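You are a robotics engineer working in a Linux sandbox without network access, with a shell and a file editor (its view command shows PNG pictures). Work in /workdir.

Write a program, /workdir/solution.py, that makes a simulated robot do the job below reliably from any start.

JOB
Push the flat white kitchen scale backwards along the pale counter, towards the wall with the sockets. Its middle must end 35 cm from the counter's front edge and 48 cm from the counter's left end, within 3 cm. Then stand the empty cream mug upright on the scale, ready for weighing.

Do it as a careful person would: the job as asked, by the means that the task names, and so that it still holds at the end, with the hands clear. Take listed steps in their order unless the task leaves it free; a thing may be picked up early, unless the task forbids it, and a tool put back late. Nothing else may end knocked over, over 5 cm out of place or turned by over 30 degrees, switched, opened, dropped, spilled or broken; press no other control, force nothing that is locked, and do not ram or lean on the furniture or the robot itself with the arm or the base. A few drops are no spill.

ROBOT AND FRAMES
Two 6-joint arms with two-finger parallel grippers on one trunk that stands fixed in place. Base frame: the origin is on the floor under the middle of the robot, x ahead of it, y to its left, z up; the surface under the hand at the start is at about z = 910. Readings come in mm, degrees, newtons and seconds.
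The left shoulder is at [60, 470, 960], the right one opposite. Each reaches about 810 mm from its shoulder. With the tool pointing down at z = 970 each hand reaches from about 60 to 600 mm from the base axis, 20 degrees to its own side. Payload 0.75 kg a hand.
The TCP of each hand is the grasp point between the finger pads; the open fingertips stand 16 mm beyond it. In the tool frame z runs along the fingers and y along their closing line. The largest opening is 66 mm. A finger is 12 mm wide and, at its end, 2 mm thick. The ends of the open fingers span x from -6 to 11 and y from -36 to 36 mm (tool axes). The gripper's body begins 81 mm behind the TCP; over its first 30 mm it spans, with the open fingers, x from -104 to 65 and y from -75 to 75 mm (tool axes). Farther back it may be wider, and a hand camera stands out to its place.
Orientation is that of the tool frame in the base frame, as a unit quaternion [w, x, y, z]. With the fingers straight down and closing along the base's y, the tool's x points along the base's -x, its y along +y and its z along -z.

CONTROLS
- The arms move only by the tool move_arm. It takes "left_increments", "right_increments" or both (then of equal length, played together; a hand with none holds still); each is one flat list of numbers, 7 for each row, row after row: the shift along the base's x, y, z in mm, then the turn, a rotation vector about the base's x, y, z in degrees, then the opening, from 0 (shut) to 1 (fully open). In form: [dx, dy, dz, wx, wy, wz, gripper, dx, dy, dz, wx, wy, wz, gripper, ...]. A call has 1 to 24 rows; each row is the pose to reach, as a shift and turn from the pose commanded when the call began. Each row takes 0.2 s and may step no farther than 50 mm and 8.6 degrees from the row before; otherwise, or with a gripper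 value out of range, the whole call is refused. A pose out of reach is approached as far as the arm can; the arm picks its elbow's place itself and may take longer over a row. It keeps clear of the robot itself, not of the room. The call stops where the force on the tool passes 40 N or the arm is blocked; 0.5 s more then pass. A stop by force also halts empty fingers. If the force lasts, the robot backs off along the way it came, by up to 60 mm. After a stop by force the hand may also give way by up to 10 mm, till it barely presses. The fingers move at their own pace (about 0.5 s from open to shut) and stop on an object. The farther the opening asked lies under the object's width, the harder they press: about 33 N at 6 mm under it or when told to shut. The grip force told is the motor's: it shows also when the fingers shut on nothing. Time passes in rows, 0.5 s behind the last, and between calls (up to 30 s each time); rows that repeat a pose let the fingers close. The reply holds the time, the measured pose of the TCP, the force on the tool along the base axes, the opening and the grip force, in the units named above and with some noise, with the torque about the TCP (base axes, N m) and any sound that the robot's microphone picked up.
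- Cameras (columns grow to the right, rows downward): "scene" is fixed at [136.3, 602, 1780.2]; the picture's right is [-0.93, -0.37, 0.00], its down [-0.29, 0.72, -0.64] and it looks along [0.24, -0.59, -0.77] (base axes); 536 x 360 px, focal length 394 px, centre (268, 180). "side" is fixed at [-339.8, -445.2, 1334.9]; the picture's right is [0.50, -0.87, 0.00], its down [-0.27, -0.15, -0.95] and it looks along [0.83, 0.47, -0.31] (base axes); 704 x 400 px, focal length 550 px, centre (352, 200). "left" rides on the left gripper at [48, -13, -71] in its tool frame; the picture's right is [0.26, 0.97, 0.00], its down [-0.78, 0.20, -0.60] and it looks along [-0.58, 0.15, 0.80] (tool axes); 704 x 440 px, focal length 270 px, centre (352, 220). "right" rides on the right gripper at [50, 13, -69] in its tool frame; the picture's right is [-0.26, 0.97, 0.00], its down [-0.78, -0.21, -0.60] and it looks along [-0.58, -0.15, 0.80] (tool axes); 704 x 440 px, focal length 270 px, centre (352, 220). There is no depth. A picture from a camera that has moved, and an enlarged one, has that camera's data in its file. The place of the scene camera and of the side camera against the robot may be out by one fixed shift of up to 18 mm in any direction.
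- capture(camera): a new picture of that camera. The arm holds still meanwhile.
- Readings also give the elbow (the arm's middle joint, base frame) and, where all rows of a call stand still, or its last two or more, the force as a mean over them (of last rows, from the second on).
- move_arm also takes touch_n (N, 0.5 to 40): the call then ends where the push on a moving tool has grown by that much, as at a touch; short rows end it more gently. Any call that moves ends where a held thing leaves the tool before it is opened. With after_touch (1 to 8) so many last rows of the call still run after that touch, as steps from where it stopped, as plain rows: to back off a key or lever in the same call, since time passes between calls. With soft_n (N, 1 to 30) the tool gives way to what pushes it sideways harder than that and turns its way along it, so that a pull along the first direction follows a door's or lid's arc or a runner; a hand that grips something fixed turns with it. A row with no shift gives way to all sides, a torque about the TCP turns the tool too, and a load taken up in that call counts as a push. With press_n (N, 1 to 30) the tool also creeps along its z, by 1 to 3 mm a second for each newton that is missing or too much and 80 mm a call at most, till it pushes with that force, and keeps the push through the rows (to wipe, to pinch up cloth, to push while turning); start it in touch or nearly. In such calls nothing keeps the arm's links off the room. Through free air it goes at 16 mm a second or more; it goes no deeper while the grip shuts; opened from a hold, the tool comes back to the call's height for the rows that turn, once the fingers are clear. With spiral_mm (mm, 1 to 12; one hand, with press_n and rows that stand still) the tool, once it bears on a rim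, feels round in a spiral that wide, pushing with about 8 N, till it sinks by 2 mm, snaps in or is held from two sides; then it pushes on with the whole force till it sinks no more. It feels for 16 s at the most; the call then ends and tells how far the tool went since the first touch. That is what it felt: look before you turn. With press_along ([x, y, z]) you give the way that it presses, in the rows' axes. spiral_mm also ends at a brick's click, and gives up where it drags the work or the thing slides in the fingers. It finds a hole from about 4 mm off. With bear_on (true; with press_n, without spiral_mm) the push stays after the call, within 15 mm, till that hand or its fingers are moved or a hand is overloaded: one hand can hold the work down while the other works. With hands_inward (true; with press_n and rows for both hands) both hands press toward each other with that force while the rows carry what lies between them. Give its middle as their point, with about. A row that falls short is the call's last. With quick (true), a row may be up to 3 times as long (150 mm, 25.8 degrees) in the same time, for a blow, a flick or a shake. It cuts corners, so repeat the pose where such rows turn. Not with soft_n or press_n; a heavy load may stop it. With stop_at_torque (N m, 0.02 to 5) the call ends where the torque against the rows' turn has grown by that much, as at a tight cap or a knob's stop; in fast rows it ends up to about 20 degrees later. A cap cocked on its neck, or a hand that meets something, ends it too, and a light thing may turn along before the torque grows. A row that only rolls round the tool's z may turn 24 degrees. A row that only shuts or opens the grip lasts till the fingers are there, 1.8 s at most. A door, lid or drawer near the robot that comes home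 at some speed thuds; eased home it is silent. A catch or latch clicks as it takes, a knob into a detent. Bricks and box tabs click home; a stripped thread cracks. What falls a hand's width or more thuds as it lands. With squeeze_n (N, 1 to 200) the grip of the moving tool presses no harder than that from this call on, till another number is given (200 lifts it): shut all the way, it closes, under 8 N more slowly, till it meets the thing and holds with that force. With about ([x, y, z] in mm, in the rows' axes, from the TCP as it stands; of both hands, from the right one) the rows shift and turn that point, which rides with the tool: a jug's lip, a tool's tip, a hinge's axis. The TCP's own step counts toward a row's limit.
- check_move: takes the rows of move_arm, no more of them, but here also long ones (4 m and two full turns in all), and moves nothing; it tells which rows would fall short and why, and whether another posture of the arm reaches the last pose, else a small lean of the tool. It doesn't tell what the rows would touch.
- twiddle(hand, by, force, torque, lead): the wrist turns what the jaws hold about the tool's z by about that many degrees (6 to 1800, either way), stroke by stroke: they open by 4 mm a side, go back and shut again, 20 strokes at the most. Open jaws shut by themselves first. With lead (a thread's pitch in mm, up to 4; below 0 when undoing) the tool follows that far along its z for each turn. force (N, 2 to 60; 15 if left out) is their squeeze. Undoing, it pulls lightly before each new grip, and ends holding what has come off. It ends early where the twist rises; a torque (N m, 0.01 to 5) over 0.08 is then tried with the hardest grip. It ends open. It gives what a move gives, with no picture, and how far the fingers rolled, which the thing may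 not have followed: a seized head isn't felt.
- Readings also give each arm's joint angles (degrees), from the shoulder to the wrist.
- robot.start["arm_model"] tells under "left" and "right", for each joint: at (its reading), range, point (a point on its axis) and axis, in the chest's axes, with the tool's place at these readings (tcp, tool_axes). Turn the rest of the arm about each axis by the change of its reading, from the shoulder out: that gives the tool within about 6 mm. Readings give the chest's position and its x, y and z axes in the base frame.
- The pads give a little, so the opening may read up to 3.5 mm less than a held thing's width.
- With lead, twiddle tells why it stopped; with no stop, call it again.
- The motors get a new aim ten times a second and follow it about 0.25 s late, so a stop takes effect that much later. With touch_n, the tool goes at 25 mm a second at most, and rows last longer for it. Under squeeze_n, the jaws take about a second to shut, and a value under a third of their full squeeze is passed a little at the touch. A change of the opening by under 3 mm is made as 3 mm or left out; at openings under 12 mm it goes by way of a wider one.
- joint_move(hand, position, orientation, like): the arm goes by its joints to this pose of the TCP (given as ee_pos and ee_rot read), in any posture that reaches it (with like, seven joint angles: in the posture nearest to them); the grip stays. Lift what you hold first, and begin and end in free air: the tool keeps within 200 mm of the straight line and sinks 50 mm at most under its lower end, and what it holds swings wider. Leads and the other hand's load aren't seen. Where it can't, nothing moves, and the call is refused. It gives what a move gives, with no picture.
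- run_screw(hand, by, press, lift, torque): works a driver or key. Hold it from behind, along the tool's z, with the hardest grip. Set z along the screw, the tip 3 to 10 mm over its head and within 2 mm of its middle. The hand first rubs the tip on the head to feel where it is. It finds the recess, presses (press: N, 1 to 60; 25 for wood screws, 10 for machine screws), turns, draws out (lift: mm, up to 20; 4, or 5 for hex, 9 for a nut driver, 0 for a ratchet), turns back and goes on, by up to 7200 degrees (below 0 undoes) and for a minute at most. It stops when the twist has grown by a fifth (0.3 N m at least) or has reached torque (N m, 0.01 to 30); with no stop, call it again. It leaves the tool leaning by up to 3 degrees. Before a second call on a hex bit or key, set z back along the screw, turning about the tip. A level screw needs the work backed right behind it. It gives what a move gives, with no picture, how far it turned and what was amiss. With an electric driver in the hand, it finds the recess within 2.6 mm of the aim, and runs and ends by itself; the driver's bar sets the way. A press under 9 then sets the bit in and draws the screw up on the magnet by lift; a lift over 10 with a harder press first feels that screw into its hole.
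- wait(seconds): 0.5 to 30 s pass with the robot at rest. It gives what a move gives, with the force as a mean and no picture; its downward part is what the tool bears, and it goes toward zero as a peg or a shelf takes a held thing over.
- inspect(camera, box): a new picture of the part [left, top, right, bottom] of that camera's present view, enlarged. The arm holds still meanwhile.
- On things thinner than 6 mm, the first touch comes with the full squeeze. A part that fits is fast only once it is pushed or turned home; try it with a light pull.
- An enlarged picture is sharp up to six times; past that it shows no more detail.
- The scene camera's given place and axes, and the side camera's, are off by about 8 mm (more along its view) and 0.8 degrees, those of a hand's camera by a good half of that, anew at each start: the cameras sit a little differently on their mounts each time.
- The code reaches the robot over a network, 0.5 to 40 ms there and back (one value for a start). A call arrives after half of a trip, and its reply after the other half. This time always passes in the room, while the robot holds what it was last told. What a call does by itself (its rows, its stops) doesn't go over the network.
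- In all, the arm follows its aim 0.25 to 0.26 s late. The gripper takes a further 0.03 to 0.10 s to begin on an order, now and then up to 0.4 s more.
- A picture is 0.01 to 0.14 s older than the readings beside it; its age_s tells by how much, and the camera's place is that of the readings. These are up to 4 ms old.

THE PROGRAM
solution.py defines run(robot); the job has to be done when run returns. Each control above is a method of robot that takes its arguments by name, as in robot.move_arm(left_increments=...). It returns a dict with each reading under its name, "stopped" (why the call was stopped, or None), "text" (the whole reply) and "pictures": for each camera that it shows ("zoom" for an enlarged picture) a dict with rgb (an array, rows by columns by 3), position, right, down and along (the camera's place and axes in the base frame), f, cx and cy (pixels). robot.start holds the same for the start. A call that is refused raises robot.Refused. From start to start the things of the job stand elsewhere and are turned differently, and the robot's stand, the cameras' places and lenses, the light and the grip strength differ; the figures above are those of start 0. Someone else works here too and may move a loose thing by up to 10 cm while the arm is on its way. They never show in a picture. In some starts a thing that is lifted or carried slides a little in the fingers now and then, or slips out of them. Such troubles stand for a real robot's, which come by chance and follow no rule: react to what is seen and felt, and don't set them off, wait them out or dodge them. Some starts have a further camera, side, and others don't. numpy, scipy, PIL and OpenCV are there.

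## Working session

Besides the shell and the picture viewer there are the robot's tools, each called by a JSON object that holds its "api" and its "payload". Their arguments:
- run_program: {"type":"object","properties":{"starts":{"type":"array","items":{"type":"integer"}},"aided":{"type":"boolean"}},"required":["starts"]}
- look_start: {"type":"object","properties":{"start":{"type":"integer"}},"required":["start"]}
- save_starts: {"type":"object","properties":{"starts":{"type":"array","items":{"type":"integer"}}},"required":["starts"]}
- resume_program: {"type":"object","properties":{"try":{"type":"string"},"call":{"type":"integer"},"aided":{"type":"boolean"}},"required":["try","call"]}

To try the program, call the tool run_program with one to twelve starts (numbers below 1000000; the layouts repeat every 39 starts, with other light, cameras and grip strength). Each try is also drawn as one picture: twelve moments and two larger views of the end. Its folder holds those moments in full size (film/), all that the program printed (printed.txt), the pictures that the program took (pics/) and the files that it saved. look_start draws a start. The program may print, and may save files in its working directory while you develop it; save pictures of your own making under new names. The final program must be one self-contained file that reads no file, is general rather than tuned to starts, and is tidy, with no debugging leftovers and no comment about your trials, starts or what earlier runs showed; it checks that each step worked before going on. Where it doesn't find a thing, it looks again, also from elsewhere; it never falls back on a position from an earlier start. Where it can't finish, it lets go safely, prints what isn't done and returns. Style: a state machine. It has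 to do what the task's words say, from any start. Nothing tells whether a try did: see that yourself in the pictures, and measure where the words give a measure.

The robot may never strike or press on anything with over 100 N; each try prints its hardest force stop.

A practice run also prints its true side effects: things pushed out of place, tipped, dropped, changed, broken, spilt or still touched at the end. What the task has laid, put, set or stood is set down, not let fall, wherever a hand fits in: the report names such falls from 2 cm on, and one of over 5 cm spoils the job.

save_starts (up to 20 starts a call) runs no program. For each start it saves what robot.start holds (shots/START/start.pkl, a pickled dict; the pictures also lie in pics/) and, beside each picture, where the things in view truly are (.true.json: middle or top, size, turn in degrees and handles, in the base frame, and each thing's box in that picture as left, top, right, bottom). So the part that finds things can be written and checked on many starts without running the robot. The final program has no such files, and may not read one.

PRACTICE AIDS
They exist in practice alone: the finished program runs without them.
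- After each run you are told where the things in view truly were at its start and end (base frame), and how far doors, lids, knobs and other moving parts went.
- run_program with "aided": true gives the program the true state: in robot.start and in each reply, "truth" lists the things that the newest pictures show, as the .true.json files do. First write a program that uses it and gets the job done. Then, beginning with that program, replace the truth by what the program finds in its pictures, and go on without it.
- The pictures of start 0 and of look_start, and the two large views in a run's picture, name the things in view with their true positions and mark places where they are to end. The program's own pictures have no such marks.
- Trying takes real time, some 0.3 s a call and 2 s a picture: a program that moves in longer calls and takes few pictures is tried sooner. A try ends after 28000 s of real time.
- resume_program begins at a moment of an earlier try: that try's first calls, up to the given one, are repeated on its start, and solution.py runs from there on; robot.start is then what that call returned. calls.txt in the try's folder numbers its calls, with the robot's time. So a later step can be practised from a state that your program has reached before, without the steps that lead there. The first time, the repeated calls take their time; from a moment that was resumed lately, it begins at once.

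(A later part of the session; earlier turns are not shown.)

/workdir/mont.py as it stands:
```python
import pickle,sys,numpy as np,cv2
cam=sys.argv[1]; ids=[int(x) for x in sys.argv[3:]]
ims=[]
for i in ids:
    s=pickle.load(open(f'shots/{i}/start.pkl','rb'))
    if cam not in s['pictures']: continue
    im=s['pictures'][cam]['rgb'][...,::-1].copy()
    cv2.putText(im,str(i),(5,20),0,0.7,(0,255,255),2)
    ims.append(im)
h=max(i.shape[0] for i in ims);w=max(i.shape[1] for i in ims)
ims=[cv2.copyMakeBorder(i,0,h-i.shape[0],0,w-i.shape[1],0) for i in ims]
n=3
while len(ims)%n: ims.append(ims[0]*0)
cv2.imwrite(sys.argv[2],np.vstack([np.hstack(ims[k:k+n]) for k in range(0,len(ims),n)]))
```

View /workdir/v/a.png

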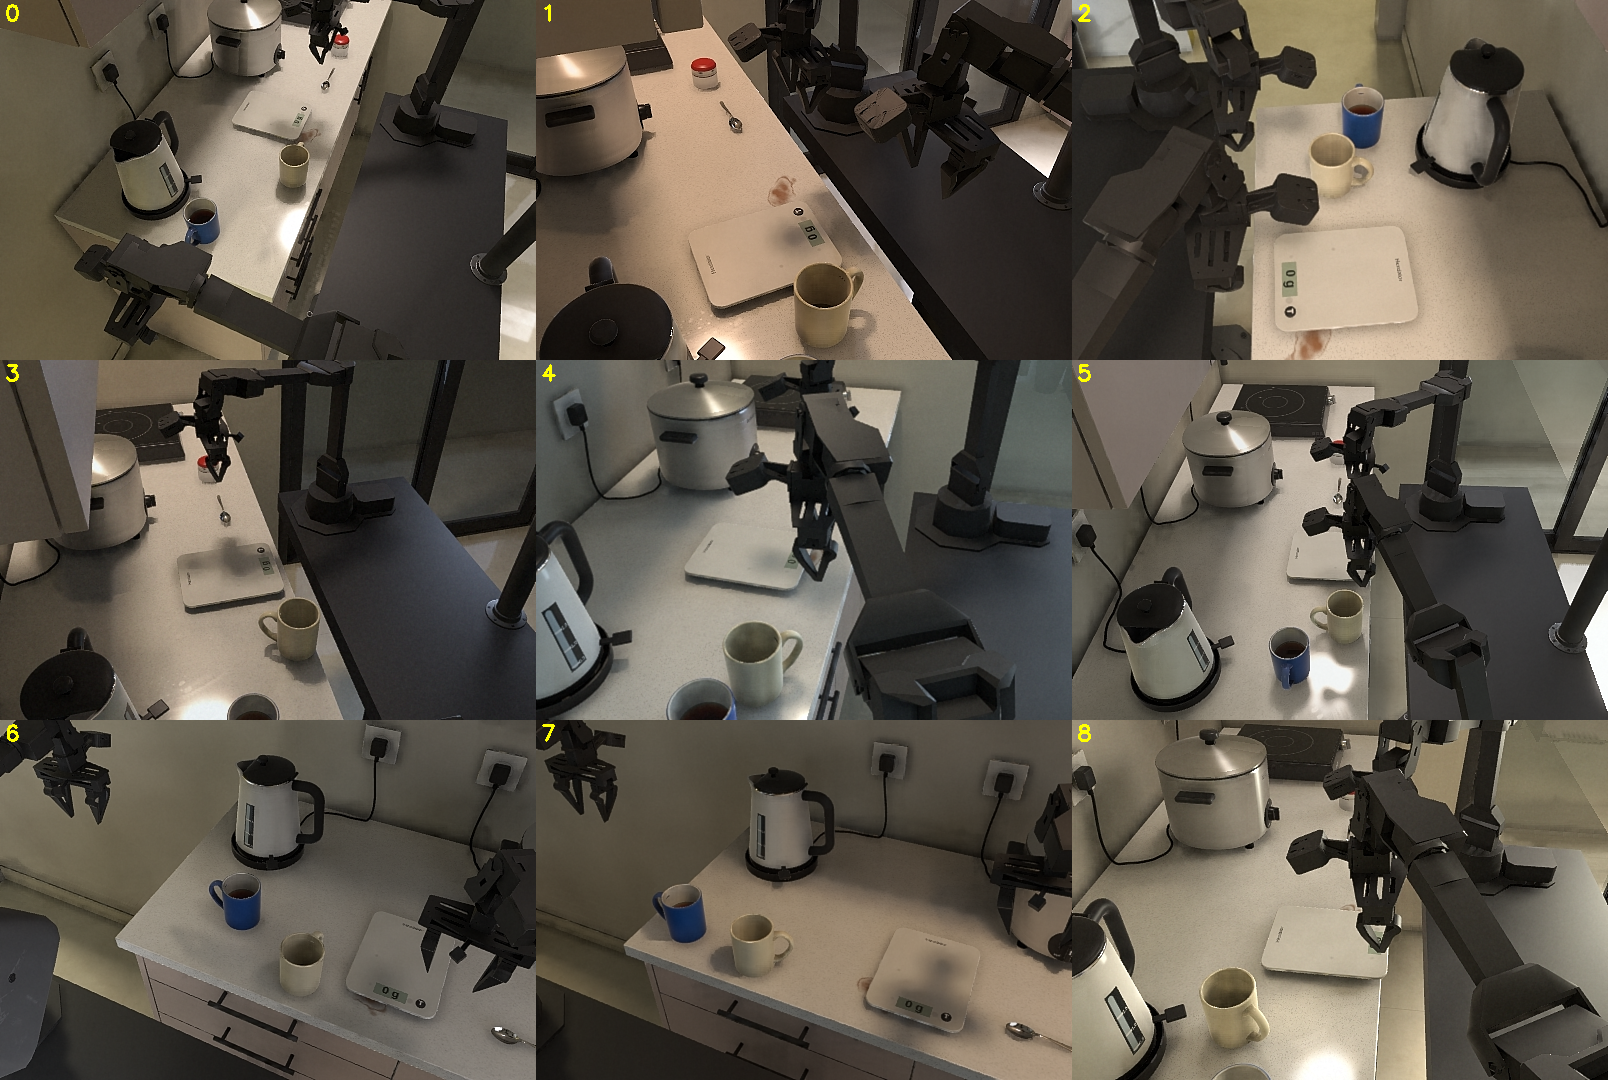

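View /workdir/v/b.png

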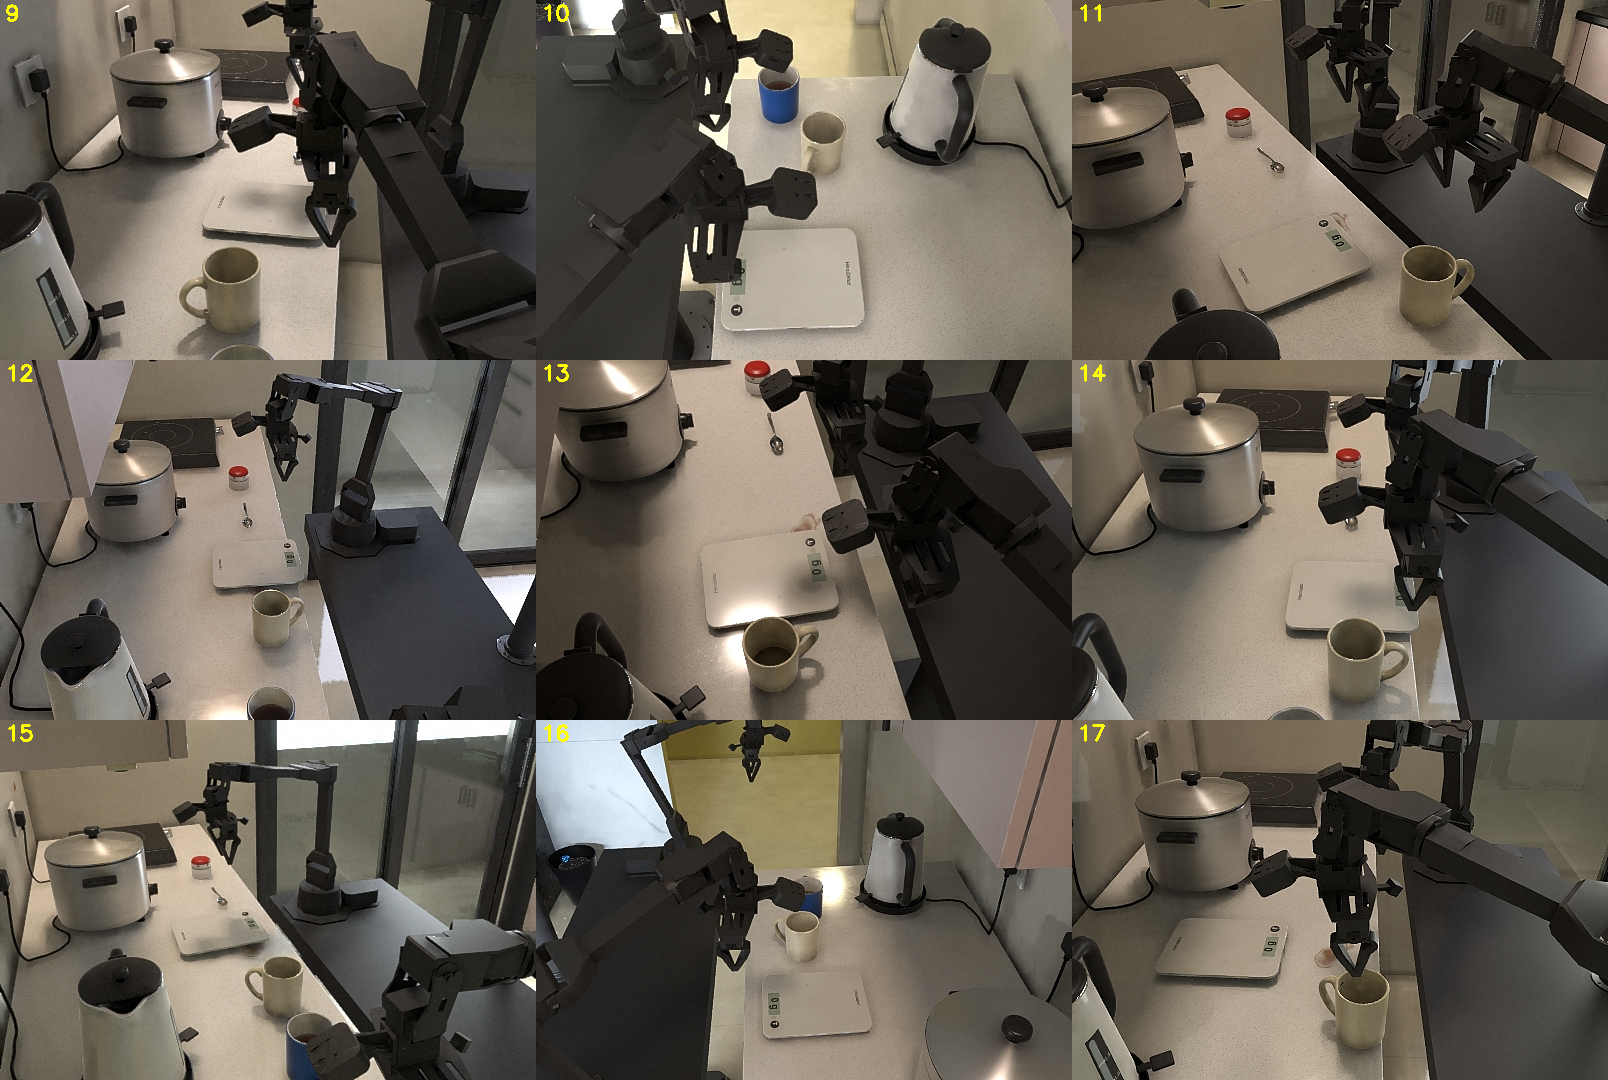

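View /workdir/v/c.png

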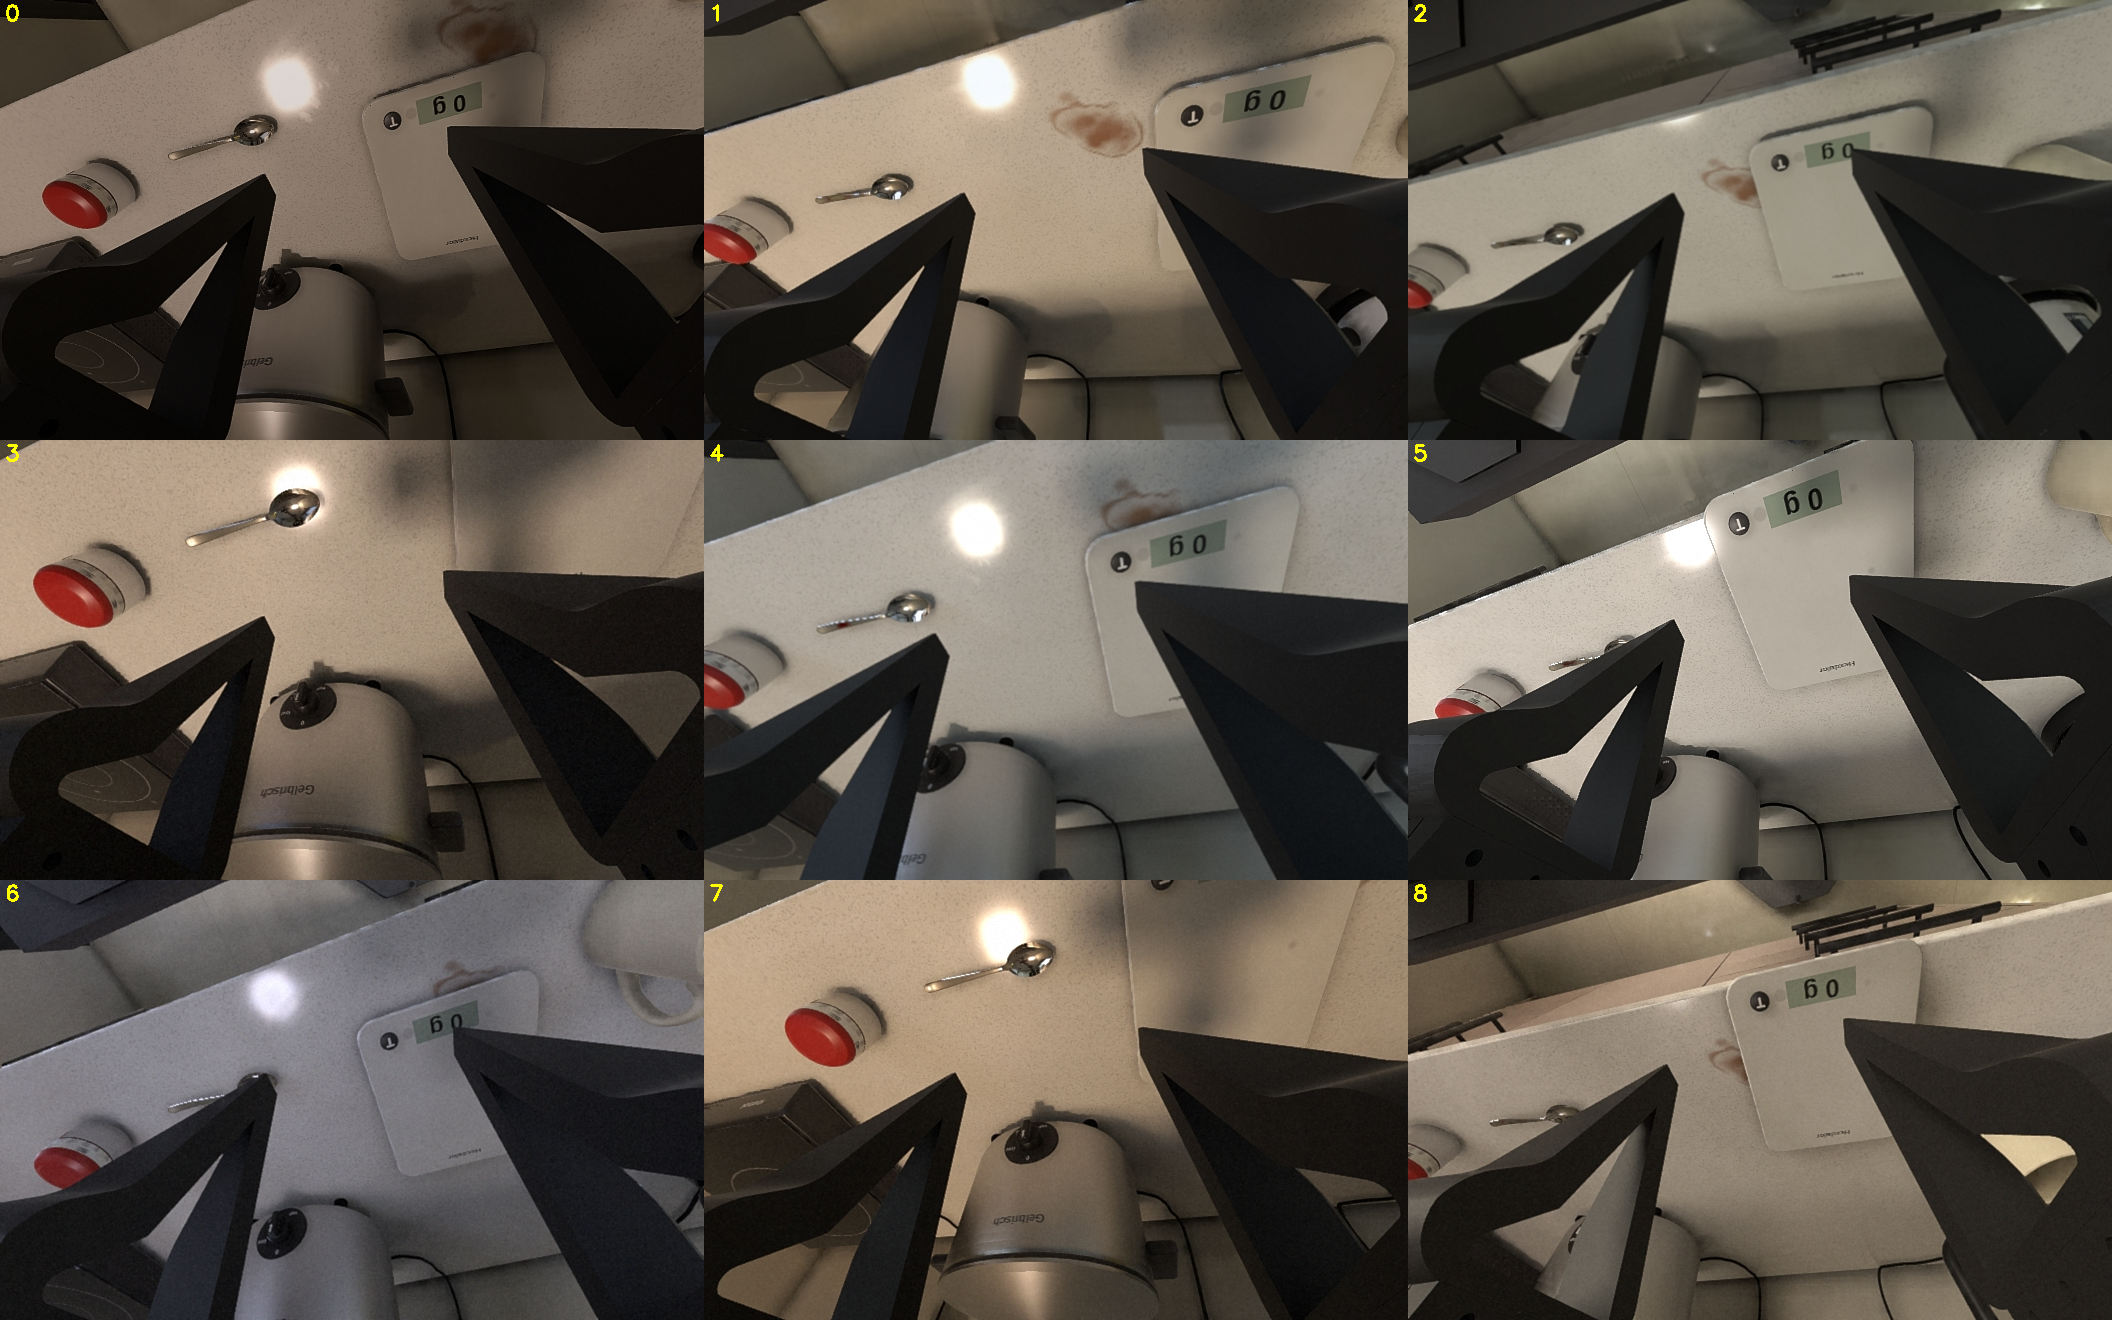

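```bash
cd /workdir; python3 mont.py side v/a.png 1 2 3 4 5 6 7 8 9 10 11 12;  python3 mont.py left v/c.png 1 2 4 5 8 9; python3 - <<'E'
import pickle
for i in range(20):
    s=pickle.load(open(f'shots/{i}/start.pkl','rb'))
    print(i,[(k,v['rgb'].shape[:2],v['f']) for k,v in s['pictures'].items()], s['pictures']['side']['position'])
    import numpy as np
    from scipy.spatial.transform import Rotation as R
    for h in ['right']:
        q=s[h+'_ee_rot']; M=R.from_quat([*q[1:],q[0]]).as_matrix(); p=s['pictures'][h]
        print('    ',np.round(M.T@(p['position']-s[h+'_ee_pos']),1),np.round(M.T@p['along'],3),np.round(M.T@p['right'],3),s['arm_model'][h]['point'][1])
E
```

```text
0 [('scene', (360, 536), 394.2), ('right', (440, 704), 270.2), ('left', (440, 704), 270.2), ('side', (400, 704), 549.5)] [-339.8 -445.2 1334.9]
     [ 50.7  13.9 -68.4] [-0.576 -0.152  0.803] [-0.256  0.967 -0.001] [60.0, -470.0, 0.0]
1 [('scene', (360, 536), 494.5), ('right', (440, 704), 270.2), ('left', (440, 704), 270.2), ('side', (400, 704), 549.5)] [ 398.9 -656.4 1374.4]
     [ 48.1  13.4 -70.4] [-0.575 -0.153  0.804] [-0.257  0.966  0.   ] [60.0, -470.0, 0.0]
2 [('scene', (360, 536), 494.5), ('right', (440, 704), 270.2), ('left', (440, 704), 270.2), ('side', (400, 704), 549.5)] [ 242.4  692.  1313.7]
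     [ 48.4  13.1 -70.2] [-0.578 -0.151  0.802] [-0.255  0.967 -0.001] [60.0, -470.0, 0.0]
3 [('scene', (360, 536), 494.5), ('right', (440, 704), 270.2), ('left', (440, 704), 270.2), ('side', (400, 704), 549.5)] [-261.1 -406.2 1403.1]
     [ 47.9  13.2 -70.3] [-0.576 -0.153  0.803] [-0.256  0.967  0.001] [60.0, -470.0, 0.0]
4 [('scene', (360, 536), 494.5), ('right', (440, 704), 270.2), ('left', (440, 704), 270.2), ('side', (400, 704), 549.5)] [ 625.3 -681.9 1366.7]
     [ 48.1  13.  -70.2] [-0.579 -0.154  0.801] [-0.256  0.967  0.   ] [60.0, -470.0, 0.0]
5 [('scene', (360, 536), 494.5), ('right', (440, 704), 270.2), ('left', (440, 704), 270.2), ('side', (400, 704), 549.5)] [ 624.6 -730.8 1352.5]
     [ 48.2  13.1 -70.3] [-0.578 -0.153  0.802] [-0.256  0.967  0.   ] [60.0, -470.0, 0.0]
6 [('scene', (360, 536), 494.5), ('right', (440, 704), 270.2), ('left', (440, 704), 270.2), ('side', (400, 704), 549.5)] [ 570. -707. 1377.]
     [ 48.4  13.1 -70.2] [-0.577 -0.155  0.802] [-0.258  0.966  0.001] [60.0, -470.0, 0.0]
7 [('scene', (360, 536), 490.4), ('right', (440, 704), 270.2), ('left', (440, 704), 270.2), ('side', (400, 704), 478.1)] [ 589.  -711.9 1398.6]
     [ 48.   13.3 -70.4] [-0.577 -0.153  0.802] [-0.256  0.967  0.001] [60.0, -470.0, 0.0]
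8 [('scene', (360, 536), 494.5), ('right', (440, 704), 270.2), ('left', (440, 704), 270.2), ('side', (400, 704), 549.5)] [ 407.6 -707.7 1241.7]
     [ 48.2  12.9 -70.2] [-0.577 -0.153  0.802] [-0.254  0.967  0.002] [60.0, -470.0, 0.0]
9 [('scene', (360, 536), 494.5), ('right', (440, 704), 270.2), ('left', (440, 704), 270.2), ('side', (400, 704), 549.5)] [ 548.1 -813.7 1373.6]
     [ 48.1  13.  -70.4] [-0.576 -0.154  0.803] [-0.256  0.967  0.002] [60.0, -470.0, 0.0]
10 [('scene', (360, 536), 484.6), ('right', (440, 704), 270.2), ('left', (440, 704), 270.2), ('side', (400, 704), 549.5)] [ 409.4  675.4 1268. ]
     [ 48.5  13.2 -70. ] [-0.578 -0.151  0.802] [-0.254  0.967 -0.001] [60.0, -470.0, 0.0]
11 [('scene', (360, 536), 494.5), ('right', (440, 704), 270.2), ('left', (440, 704), 270.2), ('side', (400, 704), 549.5)] [ 628.9 -676.3 1318.5]
     [ 48.3  13.2 -70.2] [-0.576 -0.154  0.803] [-0.256  0.967  0.002] [60.0, -470.0, 0.0]
12 [('scene', (360, 536), 494.5), ('right', (440, 704), 270.2), ('left', (440, 704), 270.2), ('side', (400, 704), 549.5)] [-607.6 -523.4 1523.3]
     [ 48.3  13.1 -70.4] [-0.577 -0.153  0.803] [-0.257  0.966  0.   ] [60.0, -470.0, 0.0]
13 [('scene', (360, 536), 494.5), ('right', (440, 704), 270.2), ('left', (440, 704), 270.2), ('side', (400, 704), 549.5)] [ 384.9 -695.5 1241.4]
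     [ 48.1  13.2 -70.1] [-0.577 -0.152  0.803] [-0.256  0.967 -0.001] [60.0, -470.0, 0.0]
14 [('scene', (360, 536), 494.5), ('right', (440, 704), 270.2), ('left', (440, 704), 270.2), ('side', (400, 704), 549.5)] [ 412.3 -584.3 1346.2]
     [ 48.2  12.9 -70. ] [-0.578 -0.152  0.802] [-0.255  0.967 -0.   ] [60.0, -470.0, 0.0]
15 [('scene', (360, 536), 494.5), ('right', (440, 704), 270.2), ('left', (440, 704), 270.2), ('side', (400, 704), 549.5)] [-349.5 -397.  1327.8]
     [ 48.2  13.4 -70.1] [-0.577 -0.152  0.802] [-0.256  0.967 -0.   ] [60.0, -470.0, 0.0]
16 [('scene', (360, 536), 494.5), ('right', (440, 704), 270.2), ('left', (440, 704), 270.2), ('side', (400, 704), 549.5)] [-225.  -448.1 1387.9]
     [ 48.3  13.1 -70.2] [-0.576 -0.153  0.803] [-0.257  0.967  0.   ] [60.0, -470.0, 0.0]
17 [('scene', (360, 536), 494.5), ('right', (440, 704), 270.2), ('left', (440, 704), 270.2), ('side', (400, 704), 549.5)] [ 403.5 -624.9 1379. ]
     [ 48.2  13.1 -70.2] [-0.577 -0.154  0.802] [-0.258  0.966  0.   ] [60.0, -470.0, 0.0]
18 [('scene', (360, 536), 494.5), ('right', (440, 704), 270.2), ('left', (440, 704), 270.2), ('side', (400, 704), 549.5)] [ 230.1  616.  1372.8]
     [ 50.   13.6 -68.9] [-0.576 -0.153  0.803] [-0.258  0.966 -0.001] [60.0, -470.0, 0.0]
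19 [('scene', (360, 536), 494.5), ('right', (440, 704), 270.2), ('left', (440, 704), 270.2), ('side', (400, 704), 549.5)] [-338.5 -403.1 1433.2]
     [ 47.9  13.2 -70.6] [-0.575 -0.155  0.804] [-0.258  0.966  0.002] [60.0, -470.0, 0.0]
```

View /workdir/v/a.png

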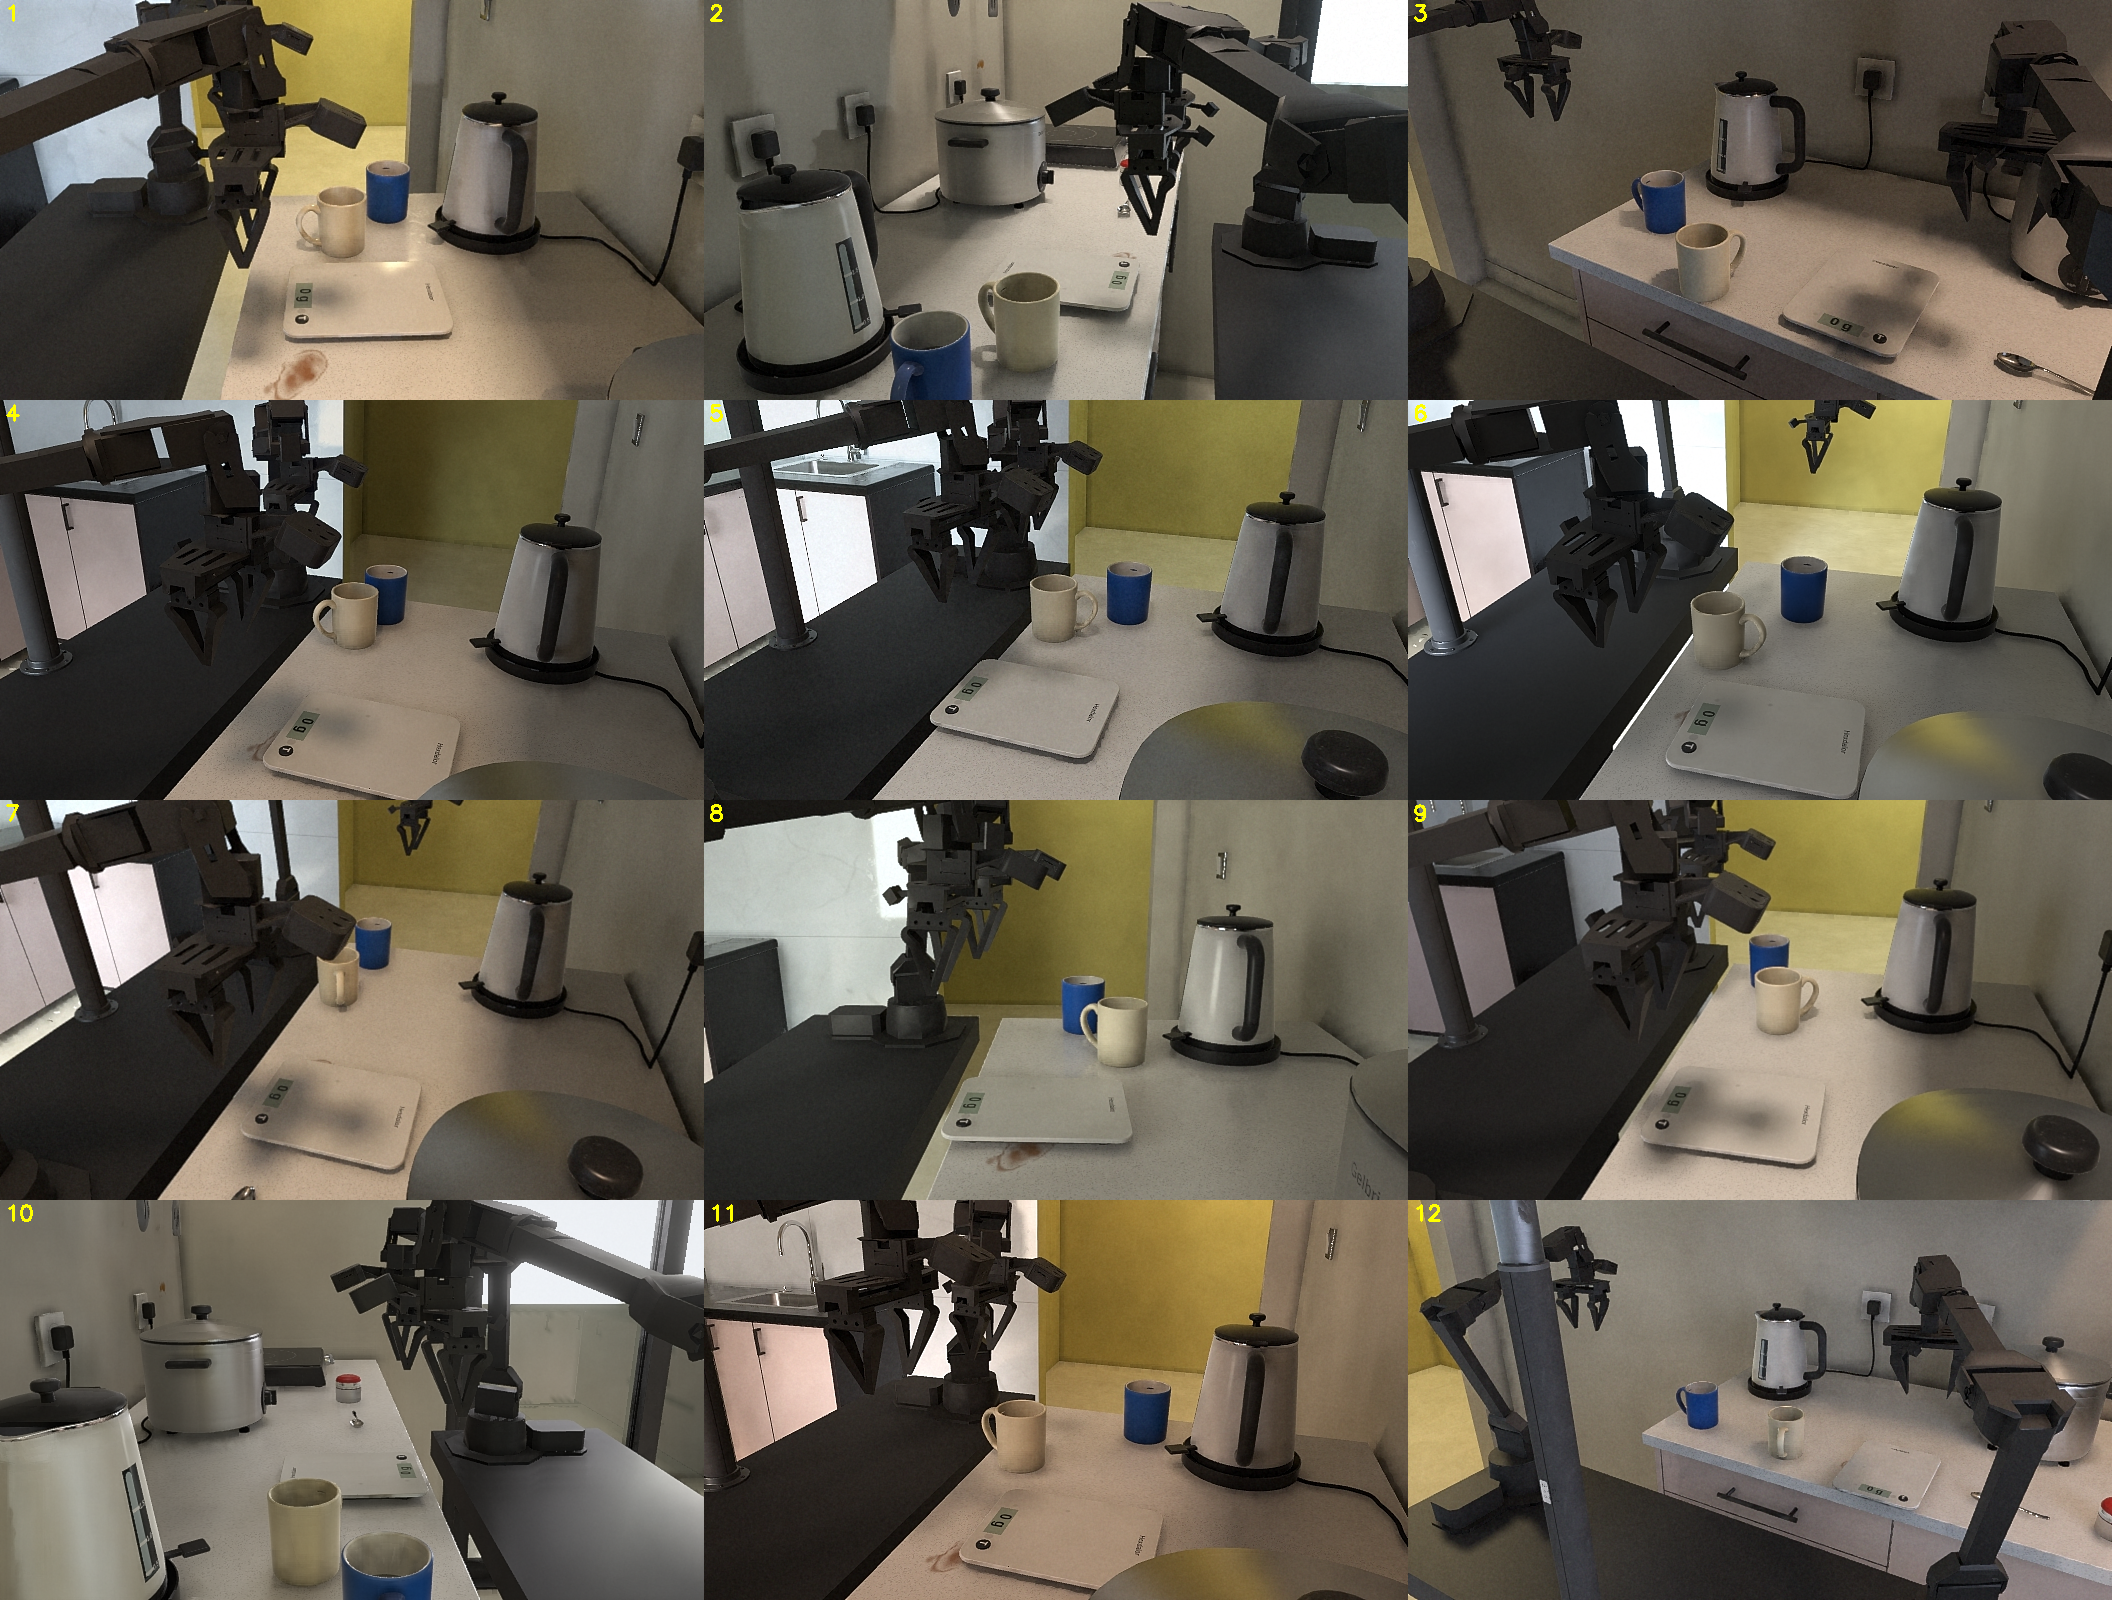

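View /workdir/v/c.png

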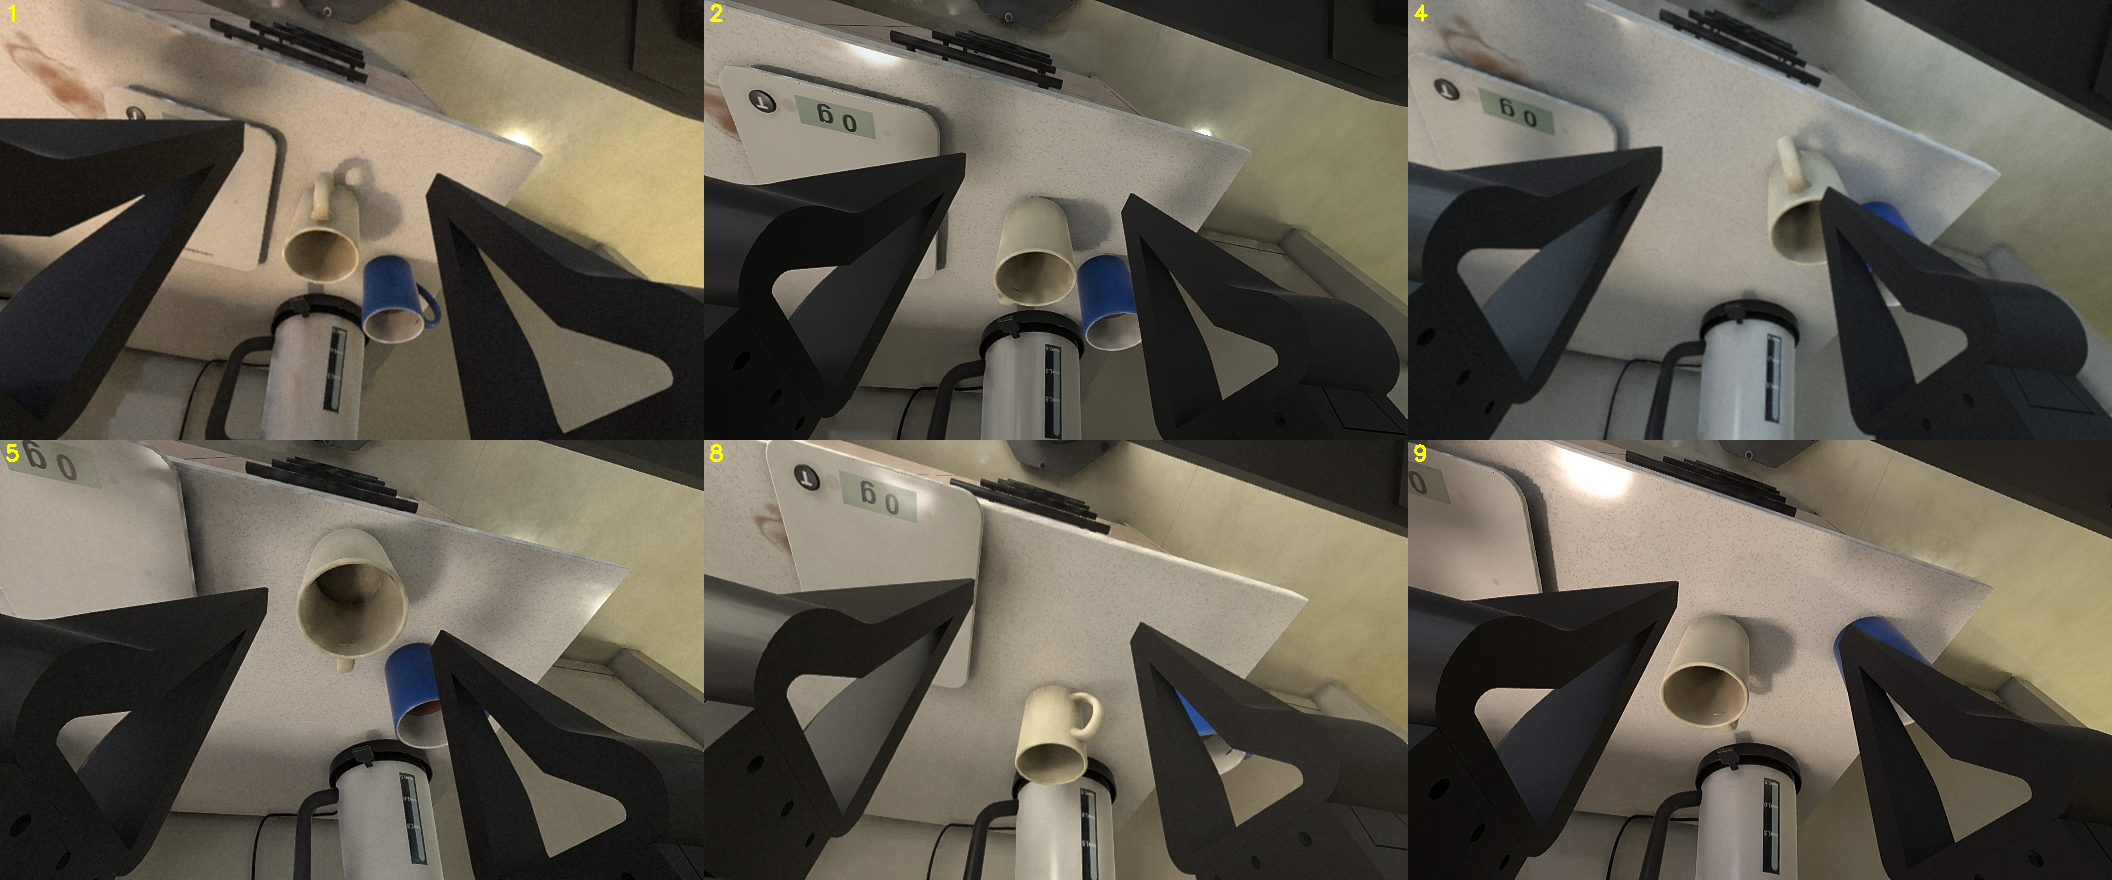

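```bash
cd /workdir; mkdir -p dev; cat > dev/base.py <<'E'
import numpy as np, pickle, time
from scipy.spatial.transform import Rotation as Rot
np.set_printoptions(precision=1,suppress=True,linewidth=200)
def quat(q): return Rot.from_quat([q[1],q[2],q[3],q[0]]).as_matrix()
def tool(heading,tilt):
    return (Rot.from_euler('z',heading,degrees=True)*Rot.from_euler('y',180-tilt,degrees=True)).as_matrix()
class Bot:
    def __init__(s,robot):
        s.r=robot; s.last=robot.start; s.grip={'left':1,'right':1}; s.log=[]; s.rec('start',robot.start)
    def rec(s,tag,r):
        s.log.append((tag,r)); 
        if 'left_ee_pos' in r: s.last=r
        return r
    def pose(s,h): return np.array(s.last[h+'_ee_pos']),quat(s.last[h+'_ee_rot'])
    def go(s,tag='',step=40,hold=1,**t):
        kw={k:t.pop(k) for k in list(t) if k not in('left','right')}
        d={}
        for h,(p,R,g) in t.items():
            p0,R0=s.pose(h); d[h]=(np.array(p)-p0,Rot.from_matrix(R@R0.T).as_rotvec(degrees=True),g)
        n=int(max(1,max(np.ceil(max(np.linalg.norm(a)/step,np.linalg.norm(b)/7)) for a,b,_ in d.values())))
        n=min(n,24-hold)
        args={h+'_increments':[float(x) for k in list(range(1,n+1))+[n]*hold for x in (*(a*k/n),*(b*k/n),g)] for h,(a,b,g) in d.items()}
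        r=s.rec(tag,s.r.move_arm(**args,**kw))
        for h,(p,R,g) in t.items():
            p0,R0=s.pose(h)
            print(tag,h,'t',r['clock'],'err',p0-p,Rot.from_matrix(R0@R.T).as_rotvec(degrees=True),'F',r[h+'_force'],'w',r[h+'_width'],r['stopped'],list(r.get('pictures',{})))
        return r
    def cap(s,c,tag=''): return s.rec(tag,s.r.capture(camera=c))
    def zoom(s,c,box,tag=''): return s.rec(tag,s.r.inspect(camera=c,box=box))
    def save(s): pickle.dump(s.log,open('log.pkl','wb'))
E
cat dev/base.py > solution.py; cat >> solution.py <<'E'
def run(robot):
    b=Bot(robot)
    print(robot.start.keys(), dir(robot))
    try:
        r=b.go('up',left=([250,250,1330],tool(-20,0),0),right=([330,-230,1200],tool(15,0),0))
        print(r['text']); print(r.keys())
        r=b.cap('left','l1'); print(r['text'],r.keys())
        b.cap('right','r1'); b.cap('side','s1'); b.cap('scene','c1')
        r=b.zoom('right',[200,0,550,220],'rz'); print(r['text'],{k:(v if k!='rgb' else v.shape) for k,v in r['pictures']['zoom'].items()})
        b.go('r2',right=([440,-253,1100],tool(0,-30),1)); b.cap('right','r2')
        b.zoom('right',[252,100,452,300],'rz2')
        b.go('r3',right=([300,-150,1080],tool(50,45),1)); b.cap('right','r3'); b.cap('side','s3'); b.cap('scene','c3')
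        b.go('r3b',right=([300,-150,1080],tool(50,45),1))
        b.go('r3c',right=([300,-150,1080],tool(50,45),1))
        print(robot.check_move(right_increments=[330,0,0,0,0,0,1])['text'])
    finally: b.save()
E
```

```text
(no output)
```

{"api": "run_program", "payload": {"starts": [0], "aided": true}}

```text
start 0: the program ran to its end; ended at 8 s after 16 calls; force stops 0; side effects: none; picture: runs/002_start0/film.png
truly, at the start (base frame, mm): kitchen scale middle [484.0, -253.0, 919.0], turned -90.0 degrees; tea counter worktop top [579.0, -450.0, 910.0], turned -90.0 degrees; mug middle [342.0, -63.0, 957.0], turned -89.0 degrees; kitchen scale tare button middle [398.0, -308.0, 929.0], slid to -0.0 (shut 0.0, open 2.0); teaspoon middle [370.0, -500.0, 917.0], turned 90.0 degrees; electric cooking pot heat dial middle [553.0, -510.0, 962.0], turned to 210.0 degrees (shut 210.0, open 0.0); mug middle [491.0, 218.0, 957.0], turned 90.0 degrees; electric cooking pot lid middle [683.0, -510.0, 1125.0], turned -90.0 degrees; dial middle [380.0, -670.0, 958.0], turned to 0.0 degrees (shut 0.0, open 355.0); kitchen timer middle [380.0, -670.0, 927.0], turned -90.0 degrees; electric cooking pot middle [683.0, -510.0, 1005.0], turned -90.0 degrees; kettle lid middle [670.0, 135.0, 1125.0], turned to -0.0 degrees (shut 0.0, open 82.0)
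truly, at the end (base frame, mm): kitchen scale middle [484.0, -253.0, 919.0], turned -90.0 degrees; tea counter worktop top [579.0, -450.0, 910.0], turned -90.0 degrees; mug middle [342.0, -63.0, 957.0], turned -89.0 degrees; kitchen scale tare button middle [398.0, -308.0, 929.0], slid to -0.0 (shut 0.0, open 2.0); mug middle [491.0, 218.0, 957.0], turned 90.0 degrees; teaspoon middle [370.0, -500.0, 917.0], turned 90.0 degrees; kettle switch middle [573.0, 83.0, 948.0], turned to 0.0 degrees (shut 0.0, open 14.0); top tea counter drawer middle [516.0, -12.0, 787.0], slid to 0.0 (shut 0.0, open 475.0); kettle lid middle [670.0, 135.0, 1125.0], turned to -0.0 degrees (shut 0.0, open 82.0)
truly, parts that move: kitchen scale tare button slides from 0 (shut) to 2 (open) mm: -0 at the start, -0 to -0 on the way, -0 at the end; electric cooking pot heat dial turns from 210 (shut) to 0 (open) degrees: 210 at the start, 210 to 210 on the way, 210 at the end; dial turns from 0 (shut) to 355 (open) degrees: 0 at the start, 0 to 0 on the way, 0 at the end; kettle lid turns from 0 (shut) to 82 (open) degrees: -0 at the start, -0 to -0 on the way, -0 at the end; kettle switch turns from 0 (shut) to 14 (open) degrees: 0 at the start, 0 to 0 on the way, 0 at the end; top tea counter drawer slides from 0 (shut) to 475 (open) mm: 0 at the start, 0 to 0 on the way, 0 at the end
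'__repr__', '__setattr__', '__sizeof__', '__static_attributes__', '__str__', '__subclasshook__', '__weakref__', '_answer', '_n', 'start']
up left t 1.8 err [ 64.3  98.2 -90.8] [ 0.1 -0.4  8.5] F [-12.2, 7.5, -19.7] w 0.0 None []
up right t 1.8 err [  8.6 -32.5 -21.6] [-0.   0.  -5.1] F [-10.9, -8.4, -14.2] w 0.0 None []
clock: 1.8
left_ee_pos: [314.3, 348.2, 1239.2]
left_ee_rot: [0.003, 0.1, 0.995, 0.001]
left_force: [-12.2, 7.5, -19.7]
left_moment: [-0.25, -0.37, -0.11]
left_width: 0.0
left_grip_force: 25.3
left_joint angles: [25.8, -4.2, 0.0, 58.4, -0.3, 125.4, 14.1]
left_elbow: [93.9, 453.9, 1264.1]
left hand out of reach, approached as far as the arm can: row 6 (row 6: joint 5 at its end (1 is at the shoulder); short by 37.0 mm and 2.0 degrees)
right_ee_pos: [338.6, -262.5, 1178.4]
right_ee_rot: [0.0, -0.086, 0.996, 0.0]
right_force: [-10.9, -8.4, -14.2]
right_moment: [0.25, -0.3, 0.02]
right_width: 0.0
right_grip_force: 25.5
right_joint angles: [36.7, 2.6, 0.0, 63.6, 0.0, 113.8, 26.7]
right_elbow: [119.1, -426.0, 1257.0]
left joints allow a turn about the tool's z of: [190.0, -160.0]
right joints allow a turn about the tool's z of: [140.0, -200.0]
chest position: [-0.0, 0.0, 959.8]
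chest axes: [[1.0, 0.0, 0.0], [0.0, 1.0, 0.0], [0.0, 0.0, 1.0]]
dict_keys(['stopped', 'text', 'clock', 'left_ee_pos', 'left_ee_rot', 'left_force', 'left_moment', 'left_width', 'left_grip_force', 'left_joint angles', 'left_elbow', 'left hand out of reach, approached as far as the arm can', 'right_ee_pos', 'right_ee_rot', 'right_force', 'right_moment', 'right_width', 'right_grip_force', 'right_joint angles', 'right_elbow', "left joints allow a turn about the tool's z of", "right joints allow a turn about the tool's z of", 'chest position', 'chest axes', 'truth', 'pictures'])
taken dict_keys(['stopped', 'text', 'taken', 'truth', 'pictures'])
2.00 times; it has an f, cx and cy of its own {'position': array([ 286.5, -257.1, 1246.9]), 'right': array([0.1, 1. , 0. ]), 'down': array([ 0.8, -0.1,  0.6]), 'along': array([ 0.6, -0. , -0.8]), 'f': 540.4, 'cx': 306.0, 'cy': 440.0, 'age_s': 0.064, 'rgb': (440, 704, 3)}
r2 right t 3.2 err [-46.1  -3.6  33.3] [  1.2 -13.7   4.3] F [-15.1, -6.7, -9.9] w 66.0 None []
r3 right t 6.2 err [-0.1  0.6 -7. ] [-1.   1.2  0.1] F [8.3, 9.9, 5.1] w 66.0 None []
r3b right t 7.2 err [0.5 0.1 0.8] [ 0.1 -0.1  0.4] F [7.1, 8.5, 4.4] w 66.0 None []
r3c right t 8.2 err [ 0.8 -0.3  0.7] [ 0.  -0.1 -0.2] F [7.0, 8.7, 4.3] w 66.0 None []
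every row is in reach
```

```bash
cd /workdir; ls -R runs/002_start0 | head -60; cat runs/002_start0/calls.txt | cut -c1-200; cat > dev/tile.py <<'E'
import sys,cv2,numpy as np
def tile(ims,n=3,scale=1):
    h=max(i.shape[0] for i in ims);w=max(i.shape[1] for i in ims)
    ims=[cv2.copyMakeBorder(i,0,h-i.shape[0],0,w-i.shape[1],0) for i in ims]
    n=min(n,len(ims))
    while len(ims)%n: ims.append(ims[0]*0)
    o=np.vstack([np.hstack(ims[k:k+n]) for k in range(0,len(ims),n)])
    return cv2.resize(o,None,fx=scale,fy=scale,interpolation=cv2.INTER_AREA) if scale!=1 else o
if __name__=='__main__':
    ims=[]
    for f in sys.argv[4:]:
        im=cv2.imread(f); cv2.putText(im,f.split('/')[1][:14]+' '+f.split('/')[-1][:-4],(5,15),0,0.5,(0,255,255),1); ims.append(im)
    cv2.imwrite(sys.argv[1],tile(ims,int(sys.argv[2]),float(sys.argv[3])))
E
python3 dev/tile.py v/a.png 3 0.9 $(ls runs/002_start0/pics/*.png | grep -v /000)
```

```text
runs/002_start0:
calls.txt
film
film.png
log.pkl
pics
printed.txt
solution.py

runs/002_start0/film:
00_0s.png
01_0s.png
02_2s.png
03_2s.png
04_2s.png
05_2s.png
06_6s.png
07_6s.png
08_6s.png
09_6s.png
10_8s.png
11_8s.png

runs/002_start0/pics:
000_left.json
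000_left.png
000_right.json
000_right.png
000_scene.json
000_scene.png
000_side.json
000_side.png
002_left.json
002_left.png
003_right.json
003_right.png
004_side.json
004_side.png
005_scene.json
005_scene.png
006_zoom.json
006_zoom.png
008_right.json
008_right.png
009_zoom.json
009_zoom.png
011_right.json
011_right.png
012_side.json
012_side.png
013_scene.json
013_scene.png
1 1.8 s move_arm
2 1.8 s capture
3 1.8 s capture
4 1.9 s capture
5 1.9 s capture
6 1.9 s inspect
7 3.2 s move_arm
8 3.2 s capture
9 3.2 s inspect
10 6.2 s move_arm
11 6.2 s capture
12 6.2 s capture
13 6.3 s capture
14 7.2 s move_arm
15 8.2 s move_arm
16 8.2 s check_move
```

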